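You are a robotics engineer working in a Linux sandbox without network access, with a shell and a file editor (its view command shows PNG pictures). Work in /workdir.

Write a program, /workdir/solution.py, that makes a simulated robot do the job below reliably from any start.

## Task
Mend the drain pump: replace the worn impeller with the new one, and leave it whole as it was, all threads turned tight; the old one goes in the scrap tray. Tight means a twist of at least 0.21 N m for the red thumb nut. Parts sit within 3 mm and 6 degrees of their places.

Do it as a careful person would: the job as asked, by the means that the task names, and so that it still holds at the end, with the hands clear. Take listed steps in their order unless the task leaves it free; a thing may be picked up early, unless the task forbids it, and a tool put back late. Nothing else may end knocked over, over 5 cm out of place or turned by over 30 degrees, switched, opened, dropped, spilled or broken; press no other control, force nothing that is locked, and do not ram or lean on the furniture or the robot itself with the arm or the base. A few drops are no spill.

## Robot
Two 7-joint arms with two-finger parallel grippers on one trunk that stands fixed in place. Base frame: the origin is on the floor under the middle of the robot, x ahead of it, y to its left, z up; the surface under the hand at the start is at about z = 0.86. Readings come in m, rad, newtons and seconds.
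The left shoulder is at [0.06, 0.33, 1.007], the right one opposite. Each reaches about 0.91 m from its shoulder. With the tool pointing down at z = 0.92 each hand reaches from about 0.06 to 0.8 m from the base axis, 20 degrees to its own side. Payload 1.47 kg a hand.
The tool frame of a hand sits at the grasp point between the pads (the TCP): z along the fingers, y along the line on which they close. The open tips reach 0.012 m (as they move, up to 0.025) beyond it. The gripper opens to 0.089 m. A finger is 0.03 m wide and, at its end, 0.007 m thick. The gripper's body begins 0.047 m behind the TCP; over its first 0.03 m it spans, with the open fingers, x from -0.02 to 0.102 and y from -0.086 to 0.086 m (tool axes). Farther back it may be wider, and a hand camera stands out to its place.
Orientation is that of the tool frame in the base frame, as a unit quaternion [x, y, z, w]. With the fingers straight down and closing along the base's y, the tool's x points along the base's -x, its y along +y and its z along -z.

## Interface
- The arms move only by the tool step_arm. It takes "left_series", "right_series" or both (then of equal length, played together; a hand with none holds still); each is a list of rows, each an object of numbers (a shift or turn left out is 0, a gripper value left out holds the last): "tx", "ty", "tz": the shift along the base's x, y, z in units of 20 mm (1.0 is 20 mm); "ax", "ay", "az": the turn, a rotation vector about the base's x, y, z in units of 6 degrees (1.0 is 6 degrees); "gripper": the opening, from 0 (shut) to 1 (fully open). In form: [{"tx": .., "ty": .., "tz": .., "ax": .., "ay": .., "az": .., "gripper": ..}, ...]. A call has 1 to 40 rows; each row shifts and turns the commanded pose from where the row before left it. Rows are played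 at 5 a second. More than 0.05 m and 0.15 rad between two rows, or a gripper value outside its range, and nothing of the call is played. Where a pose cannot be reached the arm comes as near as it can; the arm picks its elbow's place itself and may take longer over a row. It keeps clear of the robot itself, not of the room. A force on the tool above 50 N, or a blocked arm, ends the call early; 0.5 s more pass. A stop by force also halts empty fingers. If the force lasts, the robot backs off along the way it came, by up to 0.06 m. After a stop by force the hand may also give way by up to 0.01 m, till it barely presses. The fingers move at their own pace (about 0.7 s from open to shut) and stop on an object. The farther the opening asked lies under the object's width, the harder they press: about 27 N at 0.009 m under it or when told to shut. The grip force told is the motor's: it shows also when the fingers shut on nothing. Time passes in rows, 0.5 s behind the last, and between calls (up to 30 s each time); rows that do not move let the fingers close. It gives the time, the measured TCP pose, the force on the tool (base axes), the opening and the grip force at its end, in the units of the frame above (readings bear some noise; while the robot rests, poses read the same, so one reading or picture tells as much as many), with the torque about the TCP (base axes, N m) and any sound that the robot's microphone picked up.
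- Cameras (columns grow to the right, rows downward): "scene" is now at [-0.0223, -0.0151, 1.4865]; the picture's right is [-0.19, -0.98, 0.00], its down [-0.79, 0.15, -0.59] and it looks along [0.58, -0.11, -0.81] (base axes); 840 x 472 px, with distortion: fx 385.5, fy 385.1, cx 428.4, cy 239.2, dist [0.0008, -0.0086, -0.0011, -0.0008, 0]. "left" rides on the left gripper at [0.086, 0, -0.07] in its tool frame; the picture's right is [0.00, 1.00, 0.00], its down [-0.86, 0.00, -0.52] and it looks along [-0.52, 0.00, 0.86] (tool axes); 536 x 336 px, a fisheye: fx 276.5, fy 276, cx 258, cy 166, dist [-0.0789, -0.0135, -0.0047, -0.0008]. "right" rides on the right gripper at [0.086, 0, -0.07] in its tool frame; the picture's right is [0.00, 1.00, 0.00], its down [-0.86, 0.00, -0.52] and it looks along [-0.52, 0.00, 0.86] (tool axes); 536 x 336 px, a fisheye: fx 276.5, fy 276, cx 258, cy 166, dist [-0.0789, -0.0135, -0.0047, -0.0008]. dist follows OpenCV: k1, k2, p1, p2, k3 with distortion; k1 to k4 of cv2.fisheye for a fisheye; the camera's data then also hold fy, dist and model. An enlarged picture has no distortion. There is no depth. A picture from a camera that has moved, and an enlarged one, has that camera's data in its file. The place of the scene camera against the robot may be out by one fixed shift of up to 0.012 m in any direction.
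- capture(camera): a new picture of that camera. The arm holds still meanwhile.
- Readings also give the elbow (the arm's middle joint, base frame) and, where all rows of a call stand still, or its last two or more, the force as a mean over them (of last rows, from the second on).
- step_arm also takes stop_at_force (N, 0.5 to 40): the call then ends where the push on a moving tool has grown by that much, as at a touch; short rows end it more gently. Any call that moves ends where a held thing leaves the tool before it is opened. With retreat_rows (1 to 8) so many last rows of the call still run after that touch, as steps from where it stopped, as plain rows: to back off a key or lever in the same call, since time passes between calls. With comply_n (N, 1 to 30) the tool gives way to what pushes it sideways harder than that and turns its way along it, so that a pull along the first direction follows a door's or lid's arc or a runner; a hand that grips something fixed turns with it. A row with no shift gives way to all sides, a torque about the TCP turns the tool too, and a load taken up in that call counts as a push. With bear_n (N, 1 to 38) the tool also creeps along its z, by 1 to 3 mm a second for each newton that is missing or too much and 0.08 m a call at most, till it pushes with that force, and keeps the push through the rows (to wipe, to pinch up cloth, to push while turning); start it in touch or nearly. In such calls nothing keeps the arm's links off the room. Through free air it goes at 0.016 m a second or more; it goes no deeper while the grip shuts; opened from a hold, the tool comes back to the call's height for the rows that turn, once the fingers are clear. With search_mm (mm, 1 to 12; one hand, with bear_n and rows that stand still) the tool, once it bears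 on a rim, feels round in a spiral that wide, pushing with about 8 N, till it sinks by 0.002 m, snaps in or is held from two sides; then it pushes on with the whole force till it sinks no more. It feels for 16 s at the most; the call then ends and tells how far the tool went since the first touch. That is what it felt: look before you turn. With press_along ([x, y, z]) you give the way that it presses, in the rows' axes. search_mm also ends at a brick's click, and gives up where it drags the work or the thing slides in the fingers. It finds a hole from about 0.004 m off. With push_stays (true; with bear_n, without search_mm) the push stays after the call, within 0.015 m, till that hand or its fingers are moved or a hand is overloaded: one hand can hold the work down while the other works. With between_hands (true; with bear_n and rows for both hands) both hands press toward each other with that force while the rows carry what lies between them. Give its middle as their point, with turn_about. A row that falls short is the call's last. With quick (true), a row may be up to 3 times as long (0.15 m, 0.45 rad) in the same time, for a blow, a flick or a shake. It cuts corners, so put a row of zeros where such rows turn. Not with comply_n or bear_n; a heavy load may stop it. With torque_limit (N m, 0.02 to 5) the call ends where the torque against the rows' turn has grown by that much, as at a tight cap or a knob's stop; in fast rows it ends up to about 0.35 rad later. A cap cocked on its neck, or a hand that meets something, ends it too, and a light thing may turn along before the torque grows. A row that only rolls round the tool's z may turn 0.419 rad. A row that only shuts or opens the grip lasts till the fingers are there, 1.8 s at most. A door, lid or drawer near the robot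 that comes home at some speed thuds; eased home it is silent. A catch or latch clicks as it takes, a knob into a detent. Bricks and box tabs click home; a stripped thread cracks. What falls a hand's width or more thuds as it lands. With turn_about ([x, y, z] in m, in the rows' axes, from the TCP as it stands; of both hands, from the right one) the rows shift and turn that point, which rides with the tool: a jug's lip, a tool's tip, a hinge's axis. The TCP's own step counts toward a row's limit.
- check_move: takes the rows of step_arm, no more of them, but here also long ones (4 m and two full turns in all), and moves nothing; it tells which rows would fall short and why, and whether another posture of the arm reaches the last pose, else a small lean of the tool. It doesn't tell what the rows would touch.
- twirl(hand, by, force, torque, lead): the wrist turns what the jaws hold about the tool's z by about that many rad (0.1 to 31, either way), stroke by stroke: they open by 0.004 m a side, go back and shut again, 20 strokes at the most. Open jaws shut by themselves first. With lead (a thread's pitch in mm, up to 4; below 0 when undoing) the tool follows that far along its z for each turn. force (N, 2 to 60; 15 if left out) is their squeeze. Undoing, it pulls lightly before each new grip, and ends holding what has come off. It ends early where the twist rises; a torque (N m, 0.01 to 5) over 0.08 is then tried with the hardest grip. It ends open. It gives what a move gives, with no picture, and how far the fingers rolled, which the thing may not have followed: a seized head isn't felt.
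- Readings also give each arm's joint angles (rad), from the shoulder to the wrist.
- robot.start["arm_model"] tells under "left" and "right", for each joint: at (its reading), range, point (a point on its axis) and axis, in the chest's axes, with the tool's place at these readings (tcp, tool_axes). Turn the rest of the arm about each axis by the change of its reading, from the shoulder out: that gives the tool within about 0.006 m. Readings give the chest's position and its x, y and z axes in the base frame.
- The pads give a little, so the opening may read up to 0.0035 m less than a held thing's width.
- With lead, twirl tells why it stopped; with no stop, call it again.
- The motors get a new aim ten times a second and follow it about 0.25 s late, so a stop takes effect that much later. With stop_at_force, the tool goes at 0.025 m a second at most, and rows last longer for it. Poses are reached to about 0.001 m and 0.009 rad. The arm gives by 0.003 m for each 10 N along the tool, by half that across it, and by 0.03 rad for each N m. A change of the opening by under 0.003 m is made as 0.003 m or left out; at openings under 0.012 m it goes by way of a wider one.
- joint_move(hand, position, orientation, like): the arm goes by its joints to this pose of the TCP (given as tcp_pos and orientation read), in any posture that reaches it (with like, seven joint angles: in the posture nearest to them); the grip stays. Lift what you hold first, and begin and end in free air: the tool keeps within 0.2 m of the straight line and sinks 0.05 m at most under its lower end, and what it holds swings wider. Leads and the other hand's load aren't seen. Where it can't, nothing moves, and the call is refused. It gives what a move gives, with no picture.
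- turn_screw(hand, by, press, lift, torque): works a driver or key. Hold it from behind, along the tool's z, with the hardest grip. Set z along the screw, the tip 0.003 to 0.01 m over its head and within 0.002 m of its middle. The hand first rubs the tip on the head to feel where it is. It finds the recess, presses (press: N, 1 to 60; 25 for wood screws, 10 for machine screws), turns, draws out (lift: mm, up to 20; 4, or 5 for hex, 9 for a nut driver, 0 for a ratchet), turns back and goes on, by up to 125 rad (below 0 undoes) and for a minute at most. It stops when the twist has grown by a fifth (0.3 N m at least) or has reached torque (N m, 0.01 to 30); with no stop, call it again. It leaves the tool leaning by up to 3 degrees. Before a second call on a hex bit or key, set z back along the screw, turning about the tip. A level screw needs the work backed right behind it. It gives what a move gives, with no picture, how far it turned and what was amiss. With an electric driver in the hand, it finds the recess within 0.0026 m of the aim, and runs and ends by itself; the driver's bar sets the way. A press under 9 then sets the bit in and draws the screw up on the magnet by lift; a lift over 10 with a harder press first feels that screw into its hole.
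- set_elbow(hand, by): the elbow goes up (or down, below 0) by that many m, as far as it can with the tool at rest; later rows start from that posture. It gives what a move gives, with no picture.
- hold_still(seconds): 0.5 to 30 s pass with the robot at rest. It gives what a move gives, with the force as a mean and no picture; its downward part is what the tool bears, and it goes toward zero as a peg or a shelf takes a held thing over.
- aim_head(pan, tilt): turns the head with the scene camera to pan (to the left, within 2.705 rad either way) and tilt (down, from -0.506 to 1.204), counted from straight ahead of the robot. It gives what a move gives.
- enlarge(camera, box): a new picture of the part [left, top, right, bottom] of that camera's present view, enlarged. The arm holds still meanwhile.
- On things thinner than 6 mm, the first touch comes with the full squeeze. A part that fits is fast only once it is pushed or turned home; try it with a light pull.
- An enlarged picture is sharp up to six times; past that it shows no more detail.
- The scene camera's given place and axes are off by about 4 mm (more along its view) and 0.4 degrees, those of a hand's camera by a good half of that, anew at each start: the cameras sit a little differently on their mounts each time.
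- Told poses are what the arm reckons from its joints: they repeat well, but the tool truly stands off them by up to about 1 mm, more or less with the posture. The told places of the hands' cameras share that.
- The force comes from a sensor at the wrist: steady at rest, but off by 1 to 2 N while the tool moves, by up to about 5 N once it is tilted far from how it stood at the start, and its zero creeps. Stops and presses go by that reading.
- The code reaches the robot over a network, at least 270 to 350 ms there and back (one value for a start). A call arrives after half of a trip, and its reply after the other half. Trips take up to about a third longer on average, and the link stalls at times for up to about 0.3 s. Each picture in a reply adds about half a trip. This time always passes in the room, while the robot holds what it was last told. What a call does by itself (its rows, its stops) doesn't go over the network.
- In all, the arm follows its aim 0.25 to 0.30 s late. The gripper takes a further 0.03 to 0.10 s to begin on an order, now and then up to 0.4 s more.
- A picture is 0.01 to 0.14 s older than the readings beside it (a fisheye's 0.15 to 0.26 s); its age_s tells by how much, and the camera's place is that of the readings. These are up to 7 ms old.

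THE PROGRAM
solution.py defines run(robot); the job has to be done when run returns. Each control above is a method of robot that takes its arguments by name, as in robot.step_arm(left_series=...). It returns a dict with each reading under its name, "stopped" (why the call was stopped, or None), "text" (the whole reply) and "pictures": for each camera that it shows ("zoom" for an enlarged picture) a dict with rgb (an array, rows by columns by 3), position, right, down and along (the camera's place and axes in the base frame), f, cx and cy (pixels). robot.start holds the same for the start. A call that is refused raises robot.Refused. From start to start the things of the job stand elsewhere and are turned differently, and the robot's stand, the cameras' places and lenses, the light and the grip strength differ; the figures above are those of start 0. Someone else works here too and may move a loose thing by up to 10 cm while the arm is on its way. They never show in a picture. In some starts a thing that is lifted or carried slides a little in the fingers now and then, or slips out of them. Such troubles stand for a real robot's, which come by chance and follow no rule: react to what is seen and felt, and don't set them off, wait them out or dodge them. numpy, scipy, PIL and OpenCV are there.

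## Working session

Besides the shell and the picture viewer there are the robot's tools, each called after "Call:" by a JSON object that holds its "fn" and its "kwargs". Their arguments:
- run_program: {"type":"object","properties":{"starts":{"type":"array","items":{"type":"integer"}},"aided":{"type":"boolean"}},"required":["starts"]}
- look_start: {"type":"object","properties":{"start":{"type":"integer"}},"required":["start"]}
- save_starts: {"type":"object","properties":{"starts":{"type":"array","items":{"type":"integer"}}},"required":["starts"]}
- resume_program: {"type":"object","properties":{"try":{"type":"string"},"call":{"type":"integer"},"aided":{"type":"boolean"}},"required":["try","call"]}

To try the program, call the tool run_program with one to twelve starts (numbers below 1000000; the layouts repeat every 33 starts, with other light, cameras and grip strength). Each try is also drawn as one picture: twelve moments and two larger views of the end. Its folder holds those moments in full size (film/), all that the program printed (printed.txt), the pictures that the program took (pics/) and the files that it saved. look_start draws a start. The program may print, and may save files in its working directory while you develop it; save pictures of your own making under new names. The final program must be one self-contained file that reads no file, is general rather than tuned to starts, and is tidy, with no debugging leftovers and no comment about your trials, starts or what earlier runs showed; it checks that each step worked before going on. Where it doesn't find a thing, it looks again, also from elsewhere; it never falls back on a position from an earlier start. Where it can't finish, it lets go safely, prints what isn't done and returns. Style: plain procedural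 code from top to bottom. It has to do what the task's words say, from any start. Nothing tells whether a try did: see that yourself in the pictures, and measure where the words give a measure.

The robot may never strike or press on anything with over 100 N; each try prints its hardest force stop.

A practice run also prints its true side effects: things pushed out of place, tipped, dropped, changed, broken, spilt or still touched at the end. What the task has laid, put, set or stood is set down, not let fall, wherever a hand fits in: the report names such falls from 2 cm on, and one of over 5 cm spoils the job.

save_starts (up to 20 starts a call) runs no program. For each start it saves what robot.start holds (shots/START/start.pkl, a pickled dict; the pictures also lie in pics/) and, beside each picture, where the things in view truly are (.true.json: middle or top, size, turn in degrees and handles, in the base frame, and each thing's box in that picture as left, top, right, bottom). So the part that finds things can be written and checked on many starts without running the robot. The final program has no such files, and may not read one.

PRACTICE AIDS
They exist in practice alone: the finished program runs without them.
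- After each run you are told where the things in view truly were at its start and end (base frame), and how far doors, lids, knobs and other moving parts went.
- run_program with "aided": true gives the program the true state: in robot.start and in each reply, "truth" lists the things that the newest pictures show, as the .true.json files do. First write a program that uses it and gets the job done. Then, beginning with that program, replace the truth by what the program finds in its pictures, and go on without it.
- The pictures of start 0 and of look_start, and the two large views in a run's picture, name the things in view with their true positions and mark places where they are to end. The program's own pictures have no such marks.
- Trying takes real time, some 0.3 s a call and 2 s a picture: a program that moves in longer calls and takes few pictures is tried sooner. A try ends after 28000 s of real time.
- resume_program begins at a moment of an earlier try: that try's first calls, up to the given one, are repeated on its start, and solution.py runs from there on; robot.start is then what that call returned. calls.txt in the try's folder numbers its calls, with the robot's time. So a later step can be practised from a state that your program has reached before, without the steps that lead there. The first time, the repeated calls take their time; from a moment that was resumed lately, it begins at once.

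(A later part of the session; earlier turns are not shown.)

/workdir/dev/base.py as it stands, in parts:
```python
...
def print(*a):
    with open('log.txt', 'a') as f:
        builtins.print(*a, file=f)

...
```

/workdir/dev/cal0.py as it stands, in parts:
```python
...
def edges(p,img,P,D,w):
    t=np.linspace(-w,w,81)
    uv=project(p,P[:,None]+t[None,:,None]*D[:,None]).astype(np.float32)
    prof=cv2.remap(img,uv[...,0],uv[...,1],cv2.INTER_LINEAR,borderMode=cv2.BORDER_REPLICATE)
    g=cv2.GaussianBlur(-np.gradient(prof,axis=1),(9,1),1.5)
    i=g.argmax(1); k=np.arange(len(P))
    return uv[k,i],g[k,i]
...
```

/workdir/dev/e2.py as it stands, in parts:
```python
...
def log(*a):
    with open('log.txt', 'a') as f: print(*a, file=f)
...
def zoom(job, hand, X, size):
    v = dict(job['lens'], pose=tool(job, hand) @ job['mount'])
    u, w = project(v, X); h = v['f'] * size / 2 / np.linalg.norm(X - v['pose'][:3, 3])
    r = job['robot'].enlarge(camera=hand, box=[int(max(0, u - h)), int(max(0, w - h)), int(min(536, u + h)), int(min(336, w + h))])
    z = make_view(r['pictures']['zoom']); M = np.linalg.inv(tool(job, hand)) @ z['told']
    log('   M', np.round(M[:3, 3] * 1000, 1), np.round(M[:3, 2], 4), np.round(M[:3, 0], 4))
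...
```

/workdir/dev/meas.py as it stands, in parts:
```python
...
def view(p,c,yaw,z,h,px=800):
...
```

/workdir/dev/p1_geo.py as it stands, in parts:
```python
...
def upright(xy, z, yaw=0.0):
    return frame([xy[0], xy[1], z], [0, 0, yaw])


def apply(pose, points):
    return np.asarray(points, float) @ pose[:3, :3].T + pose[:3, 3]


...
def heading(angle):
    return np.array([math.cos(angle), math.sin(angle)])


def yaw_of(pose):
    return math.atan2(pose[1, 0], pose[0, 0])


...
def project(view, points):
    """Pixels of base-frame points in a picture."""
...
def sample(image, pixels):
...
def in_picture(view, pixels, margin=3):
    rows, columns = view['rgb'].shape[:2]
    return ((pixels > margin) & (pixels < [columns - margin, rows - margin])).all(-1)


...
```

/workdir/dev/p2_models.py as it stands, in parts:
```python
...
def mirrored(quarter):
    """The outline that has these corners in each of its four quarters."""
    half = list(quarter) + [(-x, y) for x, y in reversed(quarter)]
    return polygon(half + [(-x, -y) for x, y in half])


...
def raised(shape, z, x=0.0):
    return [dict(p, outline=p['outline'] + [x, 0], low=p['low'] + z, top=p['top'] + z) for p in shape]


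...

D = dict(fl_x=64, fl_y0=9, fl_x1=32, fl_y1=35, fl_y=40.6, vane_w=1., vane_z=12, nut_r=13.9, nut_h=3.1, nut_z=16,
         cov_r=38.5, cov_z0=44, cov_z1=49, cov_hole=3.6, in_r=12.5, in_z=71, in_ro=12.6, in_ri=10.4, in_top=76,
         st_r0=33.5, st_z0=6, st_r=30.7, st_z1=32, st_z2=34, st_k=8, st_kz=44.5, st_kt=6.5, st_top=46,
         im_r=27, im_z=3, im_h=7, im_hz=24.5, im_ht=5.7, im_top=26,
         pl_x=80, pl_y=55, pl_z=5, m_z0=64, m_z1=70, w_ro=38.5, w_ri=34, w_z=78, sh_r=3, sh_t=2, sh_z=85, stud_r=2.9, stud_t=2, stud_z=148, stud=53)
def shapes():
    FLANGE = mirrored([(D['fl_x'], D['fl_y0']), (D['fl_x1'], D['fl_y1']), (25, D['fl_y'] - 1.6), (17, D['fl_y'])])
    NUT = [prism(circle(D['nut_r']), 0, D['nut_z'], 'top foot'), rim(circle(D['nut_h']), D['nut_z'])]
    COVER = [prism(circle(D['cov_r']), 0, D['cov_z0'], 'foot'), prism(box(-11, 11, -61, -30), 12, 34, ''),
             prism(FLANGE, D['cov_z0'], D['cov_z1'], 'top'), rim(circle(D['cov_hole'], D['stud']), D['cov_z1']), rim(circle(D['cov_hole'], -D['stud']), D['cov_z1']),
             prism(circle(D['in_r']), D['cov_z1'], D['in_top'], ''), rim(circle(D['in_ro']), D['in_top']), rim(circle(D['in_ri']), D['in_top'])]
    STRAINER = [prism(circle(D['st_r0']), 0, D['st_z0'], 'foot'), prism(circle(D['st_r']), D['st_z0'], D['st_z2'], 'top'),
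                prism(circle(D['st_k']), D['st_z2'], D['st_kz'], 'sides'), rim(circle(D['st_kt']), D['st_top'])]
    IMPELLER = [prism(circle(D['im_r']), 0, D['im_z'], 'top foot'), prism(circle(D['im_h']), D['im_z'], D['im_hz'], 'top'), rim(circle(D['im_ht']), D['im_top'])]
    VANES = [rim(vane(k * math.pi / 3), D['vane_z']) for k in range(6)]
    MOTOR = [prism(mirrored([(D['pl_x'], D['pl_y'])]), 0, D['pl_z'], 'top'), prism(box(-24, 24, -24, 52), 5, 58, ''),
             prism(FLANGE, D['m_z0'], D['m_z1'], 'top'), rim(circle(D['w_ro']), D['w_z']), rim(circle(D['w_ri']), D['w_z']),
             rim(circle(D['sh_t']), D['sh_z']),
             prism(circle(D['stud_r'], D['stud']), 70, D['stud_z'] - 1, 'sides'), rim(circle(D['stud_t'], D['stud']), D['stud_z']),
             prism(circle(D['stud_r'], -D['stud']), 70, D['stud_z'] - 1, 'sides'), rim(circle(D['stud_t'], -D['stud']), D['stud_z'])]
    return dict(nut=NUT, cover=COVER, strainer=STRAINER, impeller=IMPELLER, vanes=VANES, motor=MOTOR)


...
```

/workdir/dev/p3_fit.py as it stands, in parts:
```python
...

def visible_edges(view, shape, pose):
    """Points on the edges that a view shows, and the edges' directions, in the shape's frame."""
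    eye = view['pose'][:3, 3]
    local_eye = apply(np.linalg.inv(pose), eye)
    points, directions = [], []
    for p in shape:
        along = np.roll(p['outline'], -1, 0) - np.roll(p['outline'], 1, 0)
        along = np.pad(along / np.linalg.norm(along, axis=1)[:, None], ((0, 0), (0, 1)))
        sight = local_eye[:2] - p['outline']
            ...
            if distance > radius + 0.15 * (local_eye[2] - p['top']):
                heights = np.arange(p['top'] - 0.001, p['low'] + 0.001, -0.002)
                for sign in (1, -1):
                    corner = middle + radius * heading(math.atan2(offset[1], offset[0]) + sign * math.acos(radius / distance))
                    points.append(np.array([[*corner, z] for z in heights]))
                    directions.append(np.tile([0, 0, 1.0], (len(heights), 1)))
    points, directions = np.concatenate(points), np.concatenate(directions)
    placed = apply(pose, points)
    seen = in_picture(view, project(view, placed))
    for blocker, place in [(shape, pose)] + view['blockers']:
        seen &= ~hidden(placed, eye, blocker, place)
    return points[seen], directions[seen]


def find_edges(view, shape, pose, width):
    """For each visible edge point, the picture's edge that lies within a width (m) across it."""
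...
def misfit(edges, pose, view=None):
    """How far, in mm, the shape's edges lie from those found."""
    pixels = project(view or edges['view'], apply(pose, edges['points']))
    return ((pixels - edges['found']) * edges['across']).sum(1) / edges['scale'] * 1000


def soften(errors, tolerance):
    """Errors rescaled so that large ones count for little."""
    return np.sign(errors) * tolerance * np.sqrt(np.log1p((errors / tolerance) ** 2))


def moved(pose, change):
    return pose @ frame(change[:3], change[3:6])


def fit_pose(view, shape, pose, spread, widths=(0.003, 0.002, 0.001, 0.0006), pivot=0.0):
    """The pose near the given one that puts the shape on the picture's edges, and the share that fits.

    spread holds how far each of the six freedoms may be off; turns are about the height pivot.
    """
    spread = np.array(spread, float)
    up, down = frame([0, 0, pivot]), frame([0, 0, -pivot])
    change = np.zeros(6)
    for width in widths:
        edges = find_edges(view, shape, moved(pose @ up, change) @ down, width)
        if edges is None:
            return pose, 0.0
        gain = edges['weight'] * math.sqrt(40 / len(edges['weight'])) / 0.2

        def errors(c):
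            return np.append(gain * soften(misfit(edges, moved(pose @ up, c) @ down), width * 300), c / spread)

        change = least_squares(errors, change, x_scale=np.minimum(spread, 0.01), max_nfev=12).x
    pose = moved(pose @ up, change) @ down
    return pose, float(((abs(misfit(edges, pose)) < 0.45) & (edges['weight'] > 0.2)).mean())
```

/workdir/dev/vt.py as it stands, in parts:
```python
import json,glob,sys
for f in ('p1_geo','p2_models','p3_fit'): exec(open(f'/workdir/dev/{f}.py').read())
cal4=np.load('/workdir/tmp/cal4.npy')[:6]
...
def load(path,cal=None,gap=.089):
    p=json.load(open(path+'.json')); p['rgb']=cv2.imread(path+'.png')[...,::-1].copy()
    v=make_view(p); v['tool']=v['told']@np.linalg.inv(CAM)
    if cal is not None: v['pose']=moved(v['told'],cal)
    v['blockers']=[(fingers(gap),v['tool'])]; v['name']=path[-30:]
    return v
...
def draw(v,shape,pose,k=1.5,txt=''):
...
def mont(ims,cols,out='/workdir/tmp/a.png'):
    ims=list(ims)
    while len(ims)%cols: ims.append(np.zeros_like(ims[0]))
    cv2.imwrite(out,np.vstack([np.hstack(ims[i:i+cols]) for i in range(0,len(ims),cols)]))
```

View /workdir/tmp/a.png

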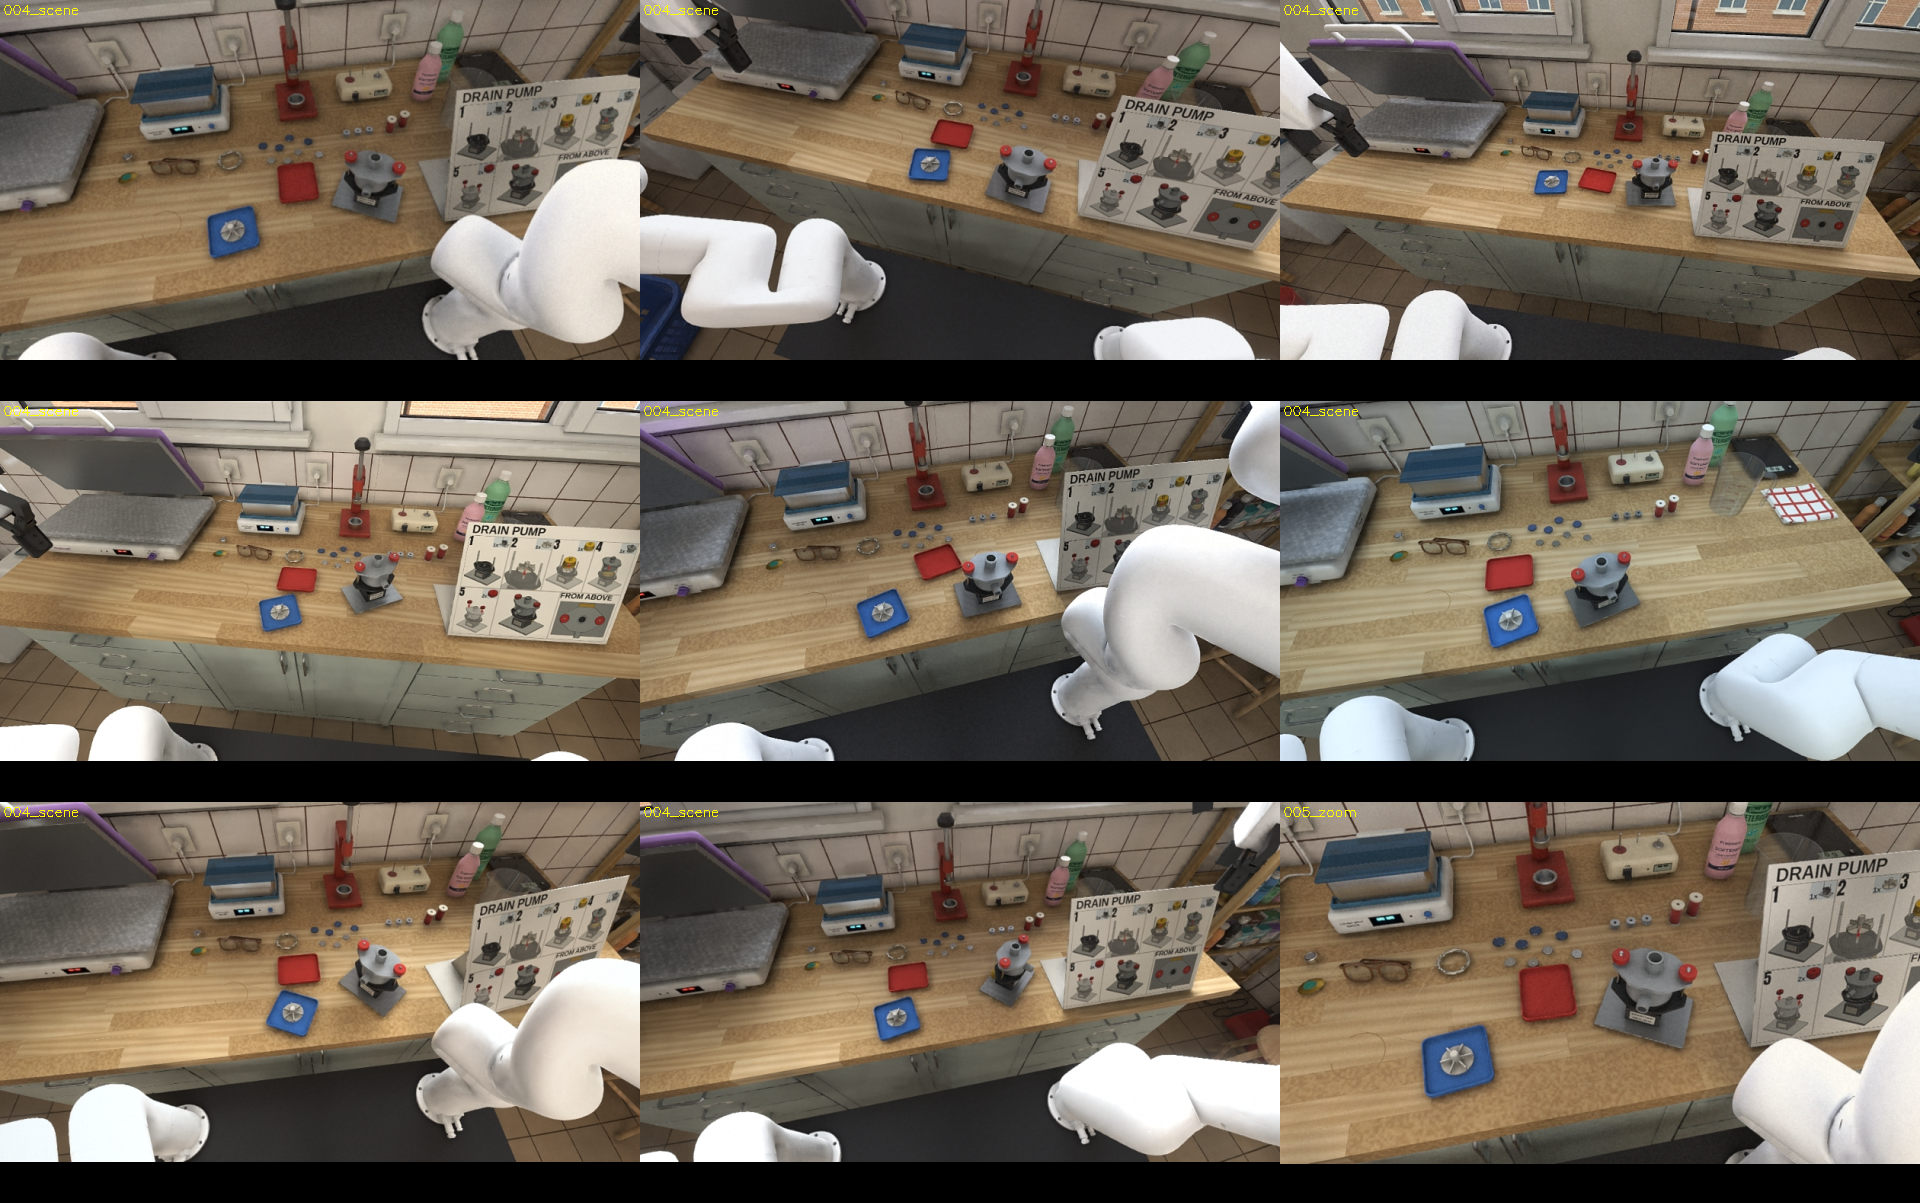

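```bash
cd /workdir; cat > dev/p4_search.py <<'E'


# ---------------------------------------------------------------- searching pictures

def colour_mask(view, colour):
    red, green, blue = np.moveaxis(np.log(cv2.blur(view['rgb'], (3, 3)).astype(np.float32) + 6), 2, 0)
    warm, ruddy, yellow = red - blue, red - green, green - blue
    masks = dict(red=(ruddy > 0.5) & (warm > 0.55) & (yellow < 0.45),
                 yellow=(yellow > 0.4) & (ruddy < 0.35),
                 tan=(warm > 0.3) & (ruddy > 0.05) & (yellow > 0.12),
                 grey=(abs(warm) < 0.38) & (abs(ruddy) < 0.22))
    return masks[colour].astype(np.float32)


def edge_field(view, blur):
    """At each pixel the direction of the edges nearby, as a vector at twice their normal's angle."""
    gx = cv2.Sobel(view['soft'], cv2.CV_32F, 1, 0) / 8
    gy = cv2.Sobel(view['soft'], cv2.CV_32F, 0, 1) / 8
    xx, yy, xy = (gx * gx).sum(2), (gy * gy).sum(2), (gx * gy).sum(2)
    field = np.stack([xx - yy, 2 * xy], -1) / (xx + yy + 0.05)[..., None]
    return cv2.GaussianBlur(field, (0, 0), blur)


def best_poses(view, shape, poses, step, count):
    """Those of many poses that best put the shape's edges on the picture's, no two in one place."""
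    typical = poses[np.linalg.norm(poses[:, :3, 3] - poses[:, :3, 3].mean(0), axis=1).argmin()]
    points, directions = visible_edges(dict(view, blockers=[]), shape, typical, clip=False)
    keep = np.linspace(0, len(points) - 1, min(len(points), 160)).astype(int)
    ends = np.stack([points[keep], points[keep] + 1e-3 * directions[keep]])
    scale = view['f'] / np.linalg.norm(typical[:3, 3] - view['pose'][:3, 3])
    field = edge_field(view, max(0.8, 0.5 * step * scale))
    scores = []
    for block in np.array_split(poses, len(poses) // 2000 + 1):
        pixels = project(view, ends[:, None] @ block[:, :3, :3].transpose(0, 2, 1) + block[:, None, :3, 3])
        dx, dy = np.moveaxis(pixels[1] - pixels[0], 2, 0)
        values = sample(field, pixels[0])
        match = (values[..., 0] * (dy * dy - dx * dx) - values[..., 1] * 2 * dx * dy) / (dx * dx + dy * dy + 1e-9)
        scores.append((match * in_picture(view, pixels[0])).mean(1))
    scores = np.concatenate(scores)
    chosen = []
    while len(chosen) < count and scores.max() > 0:
        chosen.append(poses[scores.argmax()])
        scores[np.linalg.norm(poses[:, :3] - chosen[-1][:3], axis=1)[:, [0, 3]].dot([0.03, 1]) < 2.5 * step] = 0
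    return chosen


def search(view, look, guess, radius, swing, step, spread):
    """The pose of an upright thing within a radius and a swing in yaw of a guess, and the share that fits."""
    offsets = np.arange(-radius, radius + step / 2, step)
    places = np.stack(np.meshgrid(offsets, offsets, [0.0]), -1).reshape(-1, 3) + guess[:3, 3]
    swing = min(swing, look['period'] / 2)
    mask = colour_mask(view, look['colour'])
    poses = []
    for turn in np.linspace(-swing, swing, 2 * math.ceil(swing * look['radius'] / step / 1.5) + 1):
        turned = upright([0, 0], 0, yaw_of(guess) + turn)
        pixels = project(view, places[:, None] + apply(turned, np.array(look['probes']) / 1000))
        coloured = (sample(mask, pixels) * in_picture(view, pixels)).mean(1) > 0.7
        poses.append(np.tile(turned, (coloured.sum(), 1, 1)))
        poses[-1][:, :3, 3] = places[coloured]
    poses = np.concatenate(poses)
    if not len(poses):
        return guess, 0.0
    widths = (1.5 * step, step, max(0.001, step / 2), 0.0006)
    fits = [fit_pose(view, look['shape'], pose, spread, widths, look['pivot'])
            for pose in best_poses(view, look['shape'], poses, step, 4)]
    return max(fits, key=lambda fit: fit[1], default=(guess, 0.0))


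def bare_wood(view, points):
    """Which points of a grid on the worktop show bare wood."""
    pixels = project(view, points)
    red, green, blue = np.moveaxis(np.log(sample(cv2.blur(view['rgb'], (2, 2)), pixels).astype(np.float32) + 6), 2, 0)
    warm, hue = red - blue, red - green - 0.36 * (red - blue)
    seen = in_picture(view, pixels)
    likely = seen & (warm > 0.25) & (abs(hue) < 0.12) & (green > 3.8)
    if not likely.any():
        return likely
    typical = np.median(warm[likely])
    wood = seen & (warm > typical - 0.3) & (warm < typical + 0.5) & (abs(hue - np.median(hue[likely])) < 0.1)
    return wood & (green > ndimage.median_filter(green, 11) - 0.3)
E
python3 - <<'E'
import re
s=open('/workdir/dev/p3_fit.py').read()
s=s.replace("def visible_edges(view, shape, pose):","def visible_edges(view, shape, pose, clip=True):").replace("seen = in_picture(view, project(view, placed))","seen = in_picture(view, project(view, placed)) | (not clip)")
s=s.replace("return pose, float(((abs(misfit(edges, pose)) < 0.45) & (edges['weight'] > 0.2)).mean())","return pose, float(((abs(misfit(edges, pose)) < max(0.45, 900 / edges['scale'])) & (edges['weight'] > 0.2)).mean())")
open('/workdir/dev/p3_fit.py','w').write(s)
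s=open('/workdir/dev/vt.py').read()
s=s.replace("('p1_geo','p2_models','p3_fit')","('p1_geo','p2_models','p3_fit','p4_search')")
open('/workdir/dev/vt.py','w').write(s)
E
cat > dev/m4.py <<'E'
from vt import *
import time,pickle
S=shapes()
whole=S['motor']+raised(S['cover'],.078)+raised(S['nut'],.127,.053)+raised(S['nut'],.127,-.053)
LP=dict(shape=whole,colour='red',probes=[(x+a,b,142) for x in (53,-53) for a,b in ((8,0),(-8,0),(0,8),(0,-8))],period=2*math.pi,radius=.07,pivot=.1)
TR=[rim(mirrored([(60,42),(57.5,47.5),(52,50)]),12)]
LT=dict(shape=TR,colour='red',probes=[(x,y,6) for x in (-48,-24,0,24,48) for y in (-38,-12,12,38)],period=math.pi,radius=.06,pivot=0)
LI=dict(shape=S['impeller'],colour='grey',probes=[(*(20*heading(a)),5) for a in range(6)],period=0,radius=.03,pivot=0)
ims=[]
for d in sorted(glob.glob('/workdir/runs/017*')):
    v=load(d+'/pics/004_scene'); v['blockers']=[]; st=d.split('start')[1]
    T={t['name']:t for c in ('scene','left','right') for t in json.load(open(f'/workdir/shots/{st}/pics/000_{c}.true.json'))['things']}
    for L,n,z in ((LP,'drain pump motor',.86),(LT,'scrap tray',.86),(LI,'new impeller',.864)):
        t=time.time(); p,q=search(v,L,upright((.5,0),z,0),.42,4,.004,[.01,.01,.003,.005,.005,.1])
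        print(st,n,np.round((p[:2,3]-T[n]['centre'][:2])*1000),round(math.degrees(yaw_of(p))),T[n]['yaw'],round(q,2),round(time.time()-t,1))
    g=np.stack(np.meshgrid(np.arange(.8,.1,-.004),np.arange(.55,-.55,-.004),[.86],indexing='ij'),-1)[:,:,0]
    w=bare_wood(v,g); o=sample(v['rgb'],project(v,g))[...,::-1].copy(); o[~w]=o[~w]//2+np.array([120,0,0],np.uint8)
    ims.append(cv2.resize(o,None,fx=2.3,fy=2.3,interpolation=cv2.INTER_NEAREST))
mont(ims,3)
E
cd dev; python3 m4.py
```

```text
0 drain pump motor [2. 9.] -119 -119.0 0.7 2.4
0 scrap tray [5. 9.] -1 179.0 0.9 2.3
0 new impeller [0. 9.] 0 96.0 0.99 0.4
1 drain pump motor [18.  5.] -97 -98.0 0.72 2.4
1 scrap tray [13.  5.] 91 90.0 0.96 2.3
1 new impeller [15.  6.] 1 100.0 0.93 0.5
19 drain pump motor [-1.  3.] 98 -84.0 0.7 2.6
19 scrap tray [-5.  3.] 83 82.0 0.96 2.5
19 new impeller [-2.  6.] 0 99.0 0.97 0.5
2 drain pump motor [ 6. -0.] -64 -64.0 0.8 2.8
2 scrap tray [1. 1.] 90 90.0 0.97 2.6
2 new impeller [6. 4.] 0 112.0 0.97 0.5
23 drain pump motor [12.  4.] 92 -88.0 0.76 2.8
23 scrap tray [11.  9.] -78 -79.0 0.94 2.8
23 new impeller [9. 7.] 0 105.0 0.93 0.6
25 drain pump motor [6. 7.] -75 -75.0 0.76 2.6
25 scrap tray [0. 3.] -90 90.0 0.7 2.3
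25 new impeller [4. 4.] -1 104.0 0.96 0.7
26 drain pump motor [-1.  6.] -141 -140.0 0.73 2.5
26 scrap tray [4. 7.] -90 90.0 0.97 2.7
26 new impeller [-1.  6.] 0 65.0 0.96 0.4
30 drain pump motor [21.  3.] 135 -45.0 0.77 2.8
30 scrap tray [26.  6.] 90 90.0 0.98 2.8
30 new impeller [20.  5.] 0 100.0 0.89 0.4
```

View /workdir/tmp/a.png

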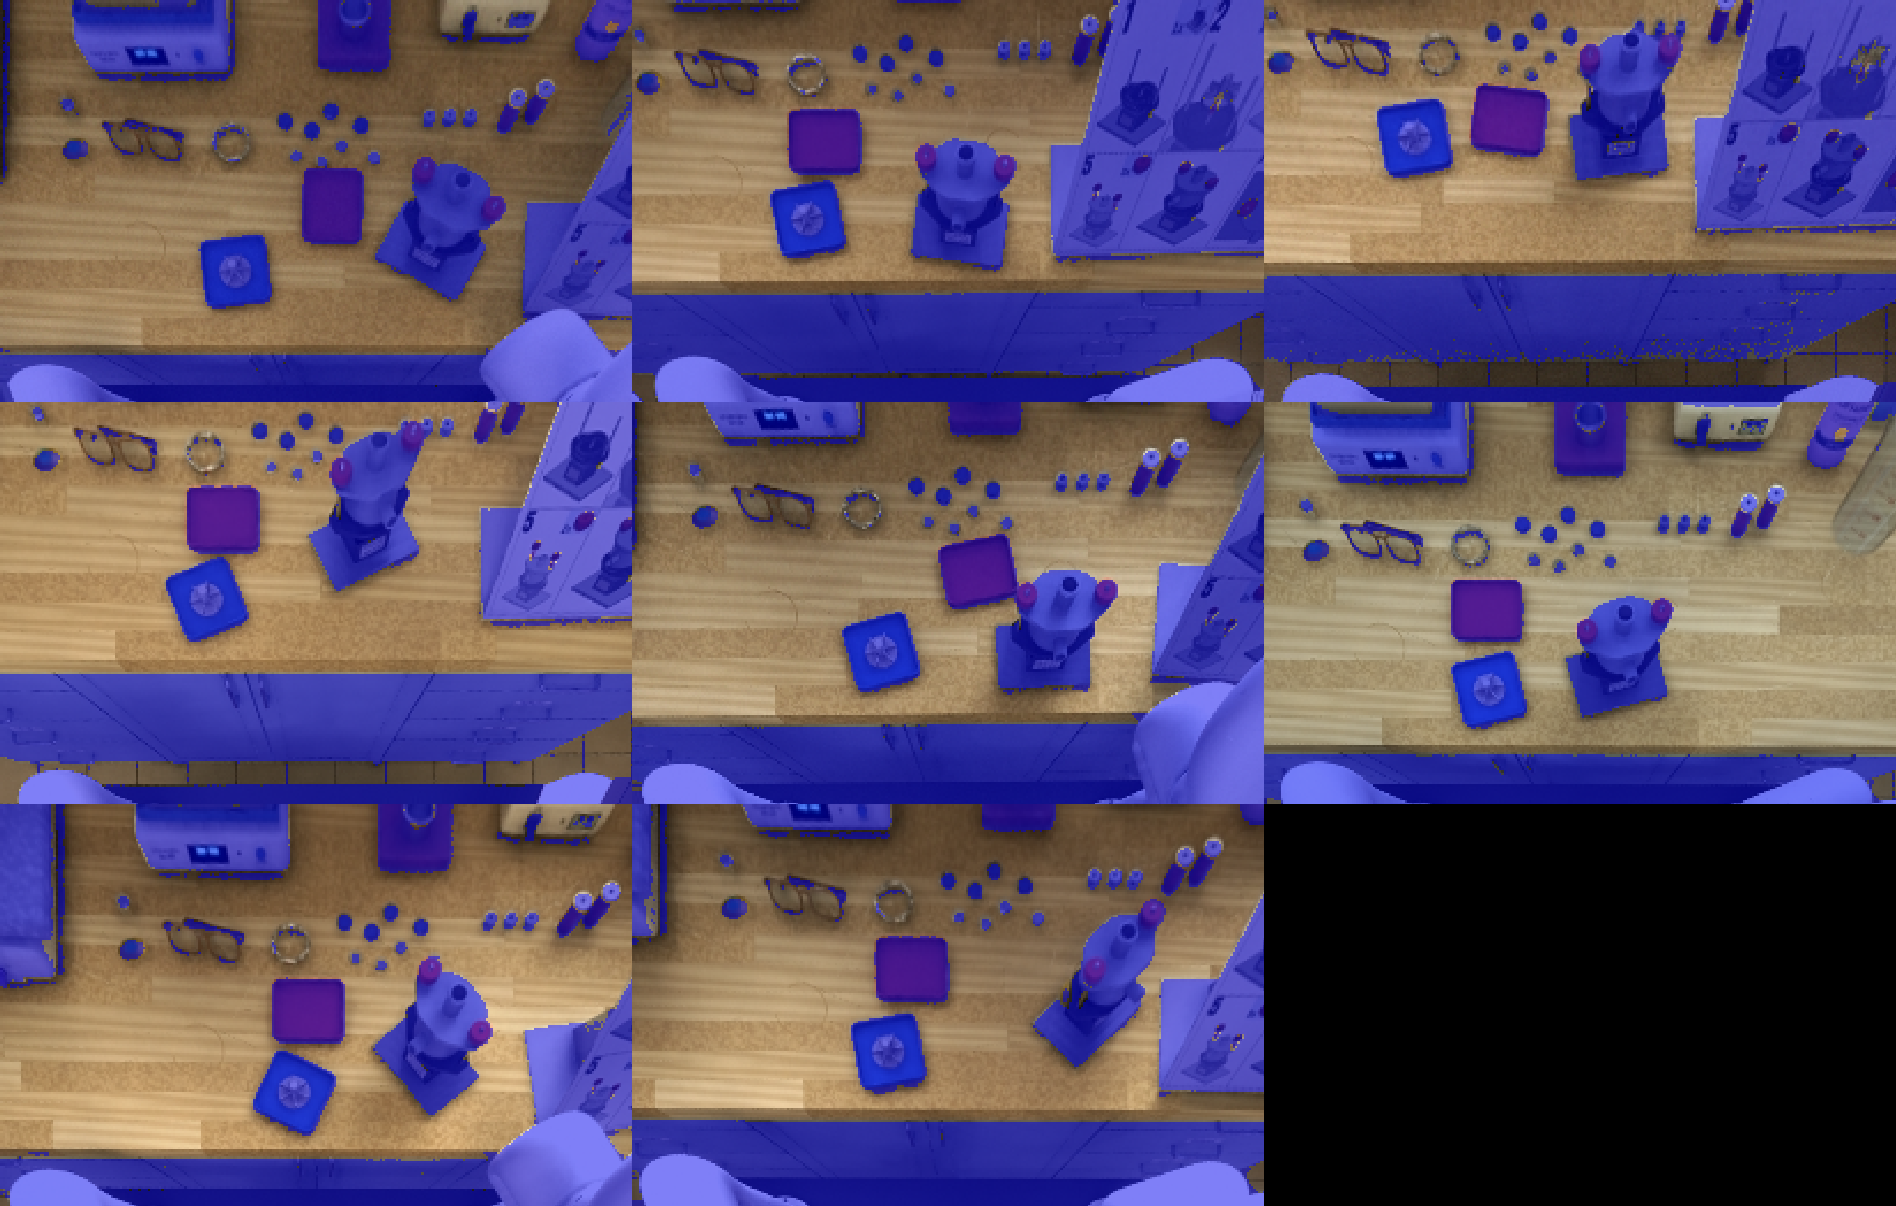

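```bash
cd /workdir; cat >> dev/p3_fit.py <<'E'


def fit_mount(views, shape, pose):
    """How a hand camera truly sits on its mount, and the thing's pose, from views of it from several sides."""
    spread = np.array([0.004] * 3 + [0.006] * 3 + [0.02, 0.02, 0.0003, 0.002, 0.002, 0.1])
    change = np.zeros(12)
    for width in (0.006, 0.004, 0.002, 0.001, 0.001, 0.0006, 0.0006):
        for view in views:
            view['pose'] = moved(view['told'], change[:6])
        found = [find_edges(view, shape, moved(pose, change[6:]), width) for view in views]
        found = [edges for edges in found if edges]

        def misses(c):
            return np.concatenate([misfit(e, moved(pose, c[6:]), dict(e['view'], pose=moved(e['view']['told'], c[:6])))
                                   for e in found])

        weight = np.concatenate([e['weight'] for e in found])
        change = least_squares(lambda c: np.append(2 * weight * soften(misses(c), width * 300), c / spread),
                               change, x_scale=0.003, max_nfev=15).x
    return change[:6], moved(pose, change[6:]), float(((abs(misses(change)) < 0.45) & (weight > 0.2)).mean())
E
cat > dev/dims.py <<'E'
from vt import *
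import pickle
from scipy.spatial import cKDTree
def build(name):
    S=shapes(); sh=[]
    for part in name.split('+'):
        if part=='motor': sh+=S['motor']
        elif part=='cov@': sh+=raised(S['cover'],.078)
        elif part=='nuts@': sh+=raised(S['nut'],.127,.053)+raised(S['nut'],.127,-.053)
        elif part=='nutA@': sh+=raised(S['nut'],.127,.053)
        elif part=='nutB@': sh+=raised(S['nut'],.127,-.053)
        elif part=='str@': sh+=raised(S['strainer'],.07)
        elif part=='imp@': sh+=raised(S['impeller'],.07)
        else: sh+=S[part]
    return sh
def solve(obs,free,groups,iters=(.0015,.001,.0008,.0006,.0006),lensfree=True):
    """obs: dict(view,name,key(pose id),pose,spread,g(lens id)); groups: lens dict"""
    keys=sorted({o['key'] for o in obs}); gs=sorted(groups)
    P0={o['key']:o['pose'] for o in obs}; SP={o['key']:np.array(o['spread']) for o in obs}
    ch={k:np.zeros(6) for k in keys}; D0={k:D[k] for k in free}
    nd=len(free); N=nd+6*len(keys)+6*len(gs)
    for w in iters:
        SH={n:build(n) for n in {o['name'] for o in obs}}; SD={}
        for k in free:
            D[k]+=.01; SD[k]={n:build(n) for n in SH}; D[k]-=.01
        H=np.zeros((N,N)); b=np.zeros(N); allr=[]
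        for o in obs:
            v=o['view']; v['pose']=moved(v['told'],groups[o['g']]); pose=moved(P0[o['key']],ch[o['key']]); o['fit']=pose
            e=find_edges(v,SH[o['name']],pose,w)
            if e is None: continue
            r=misfit(e,pose); J=np.zeros((len(r),N))
            for i,k in enumerate(free):
                a,c=SH[o['name']],SD[k][o['name']]
                ch_=[q for p,q in zip(a,c) if p['outline'].shape!=q['outline'].shape or abs(p['outline']-q['outline']).max()>0 or p['low']!=q['low'] or p['top']!=q['top']]
                ch_=[dict(q,solid=False) for q in ch_ if q['edges']]
                if not ch_: continue
                try: pts,_=visible_edges(dict(v,blockers=[]),ch_,pose)
                except ValueError: continue
                if not len(pts): continue
                d,j=cKDTree(pts).query(e['points']); q=np.where((d<3e-5)[:,None],pts[j],e['points'])
                J[:,i]=(misfit(dict(e,points=q),pose)-r)/.01
            a=nd+6*keys.index(o['key']); c=nd+6*len(keys)+6*gs.index(o['g'])
            for i in range(6):
                d=np.zeros(6); d[i]=1e-5
                J[:,a+i]=(misfit(e,moved(P0[o['key']],ch[o['key']]+d))-r)/1e-5
                if lensfree: J[:,c+i]=(misfit(e,pose,dict(v,pose=moved(v['told'],groups[o['g']]+d)))-r)/1e-5
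            W=e['weight']**2/(1+(r/(w*300))**2)*4
            H+=J.T@(J*W[:,None]); b-=J.T@(W*r); allr.append(r[e['weight']>.2]); o['share']=((abs(r)<.45)&(e['weight']>.2)).mean()
        x=np.concatenate([[D[k]-D0[k] for k in free]]+[ch[k] for k in keys]+[groups[g] for g in gs])
        s=np.concatenate([[1.]*nd]+[SP[k] for k in keys]+[[.004]*3+[.006]*3 for g in gs])
        if lensfree: H+=np.diag(1/s**2); b-=x/s**2
        else:
            x[nd+6*len(keys):]=0; H+=np.diag(1/s**2); b-=x/s**2
        dx=np.linalg.solve(H,b); sd=np.sqrt(np.diag(np.linalg.inv(H)))
        for i,k in enumerate(free): D[k]+=dx[i]
        for i,k in enumerate(keys): ch[k]+=dx[nd+6*i:nd+6*i+6]
        for i,g in enumerate(gs): groups[g]=groups[g]+dx[nd+6*len(keys)+6*i:][:6]
        r=np.concatenate(allr); print(w,'mad',np.median(abs(r)),'share',np.mean([o.get('share',0) for o in obs]))
    print({k:(round(float(D[k]),2),round(float(sd[i]),2)) for i,k in enumerate(free)})
E
cat > dev/m5.py <<'E'
from dims import *
np.set_printoptions(precision=2,suppress=True,linewidth=160)
D.update(nut_z0=3,nut_z=15)
import vt
obs=[];groups={}
for d in sorted(glob.glob('/workdir/runs/017*')):
    st=d.split('start')[1]
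    T={t['name']:t for c in ('scene','left','right') for t in json.load(open(f'/workdir/shots/{st}/pics/000_{c}.true.json'))['things']}['drain pump motor']
    vs=[load(f[:-4],gap=.05) for f in sorted(glob.glob(d+'/pics/*zoom.png'))[1:]]
    P=upright(T['centre'],.86,math.radians(T['yaw']))
    c,p,q=fit_mount(vs,build('motor+cov@+nuts@'),P); print(st,c*1000,(p[:3,3]-P[:3,3])*1000,round(math.degrees(yaw_of(p)),1),T['yaw'],p[:2,2]*1000,q)
    groups[st]=c
    for v in vs: obs.append(dict(view=v,name='motor+cov@+nuts@',key=st,pose=upright(p[:2,3],.86,yaw_of(p)),spread=[.01,.01,.0003,.002,.002,.1],g=st))
solve(obs,'fl_x fl_y0 fl_x1 fl_y1 fl_y nut_r nut_z nut_z0 cov_r cov_z1 in_ro in_ri in_top pl_z pl_x pl_y m_z1 stud_t stud_z stud_r'.split(),groups)
mont([draw(o['view'],build(o['name']),o['fit'],1.25) for o in obs[1::5][:6]],3)
E
sed -i "s/NUT = \[prism(circle(D\['nut_r'\]), 0,/NUT = [prism(circle(D['nut_r']), D['nut_z0'],/; s/nut_z=16,/nut_z=15, nut_z0=3,/" dev/p2_models.py; cd dev; time python3 m5.py
```

```text
0 [-3.43  0.25 -0.76 -0.99  5.91 -4.86] [-0.72 -0.22 -0.  ] -118.6 -119.0 [ 0.36 -0.02] 0.7643610785463072
1 [-0.84 -3.82 -1.12 -0.52  5.44 -6.32] [-0.71  0.29  0.01] -97.1 -98.0 [ 1.27 -2.6 ] 0.7833238797504254
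19 [-1.22 -1.07 -0.24  4.63  3.28 -2.35] [ 0.27 -0.11  0.  ] -83.3 -84.0 [0.21 0.23] 0.6909090909090909
2 [ 1.07 -1.51  2.94  1.95  3.89  1.86] [-0.24 -0.86  0.01] -63.6 -64.0 [0.96 1.51] 0.7818599311136625
23 [ 2.71 -2.71  3.71  6.86  0.59 -4.53] [-0.02  1.63  0.03] -87.8 -88.0 [ 2.49 -5.49] 0.7532391048292109
25 [ 1.66 -0.88  4.74  0.61 -2.48  2.09] [0.25 0.23 0.03] -74.8 -75.0 [ 0.1  -1.16] 0.7651966626936829
26 [-1.23 -1.11  2.73 -2.61 -3.41  6.27] [0.55 0.24 0.02] -140.6 -140.0 [-0.52 -1.08] 0.7297453703703703
30 [-0.96  0.11  4.35  1.18  5.08  1.66] [-0.69 -0.2   0.03] -45.3 -45.0 [0.83 0.6 ] 0.7669263031755542
0.0015 mad 0.27275124608599816 share 0.6820532839244113
0.001 mad 0.19021566445156934 share 0.8006124608118852
0.0008 mad 0.1669726784203221 share 0.8445957565260557
0.0006 mad 0.14729778493564388 share 0.8861867518192871
0.0006 mad 0.14287420178683888 share 0.8884696038624609
{'fl_x': (63.61, 0.12), 'fl_y0': (10.16, 0.11), 'fl_x1': (32.19, 0.33), 'fl_y1': (35.21, 0.24), 'fl_y': (40.91, 0.03), 'nut_r': (13.94, 0.01), 'nut_z': (14.58, 0.36), 'nut_z0': (5.48, 0.37), 'cov_r': (38.69, 0.07), 'cov_z1': (48.28, 0.36), 'in_ro': (12.97, 0.01), 'in_ri': (10.26, 0.02), 'in_top': (75.65, 0.37), 'pl_z': (5.77, 0.43), 'pl_x': (79.79, 0.09), 'pl_y': (54.86, 0.06), 'm_z1': (69.39, 0.52), 'stud_t': (1.97, 0.02), 'stud_z': (147.74, 0.37), 'stud_r': (3.01, 0.03)}
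real	0m15.926s
user	0m28.620s
sys	0m0.325s
```

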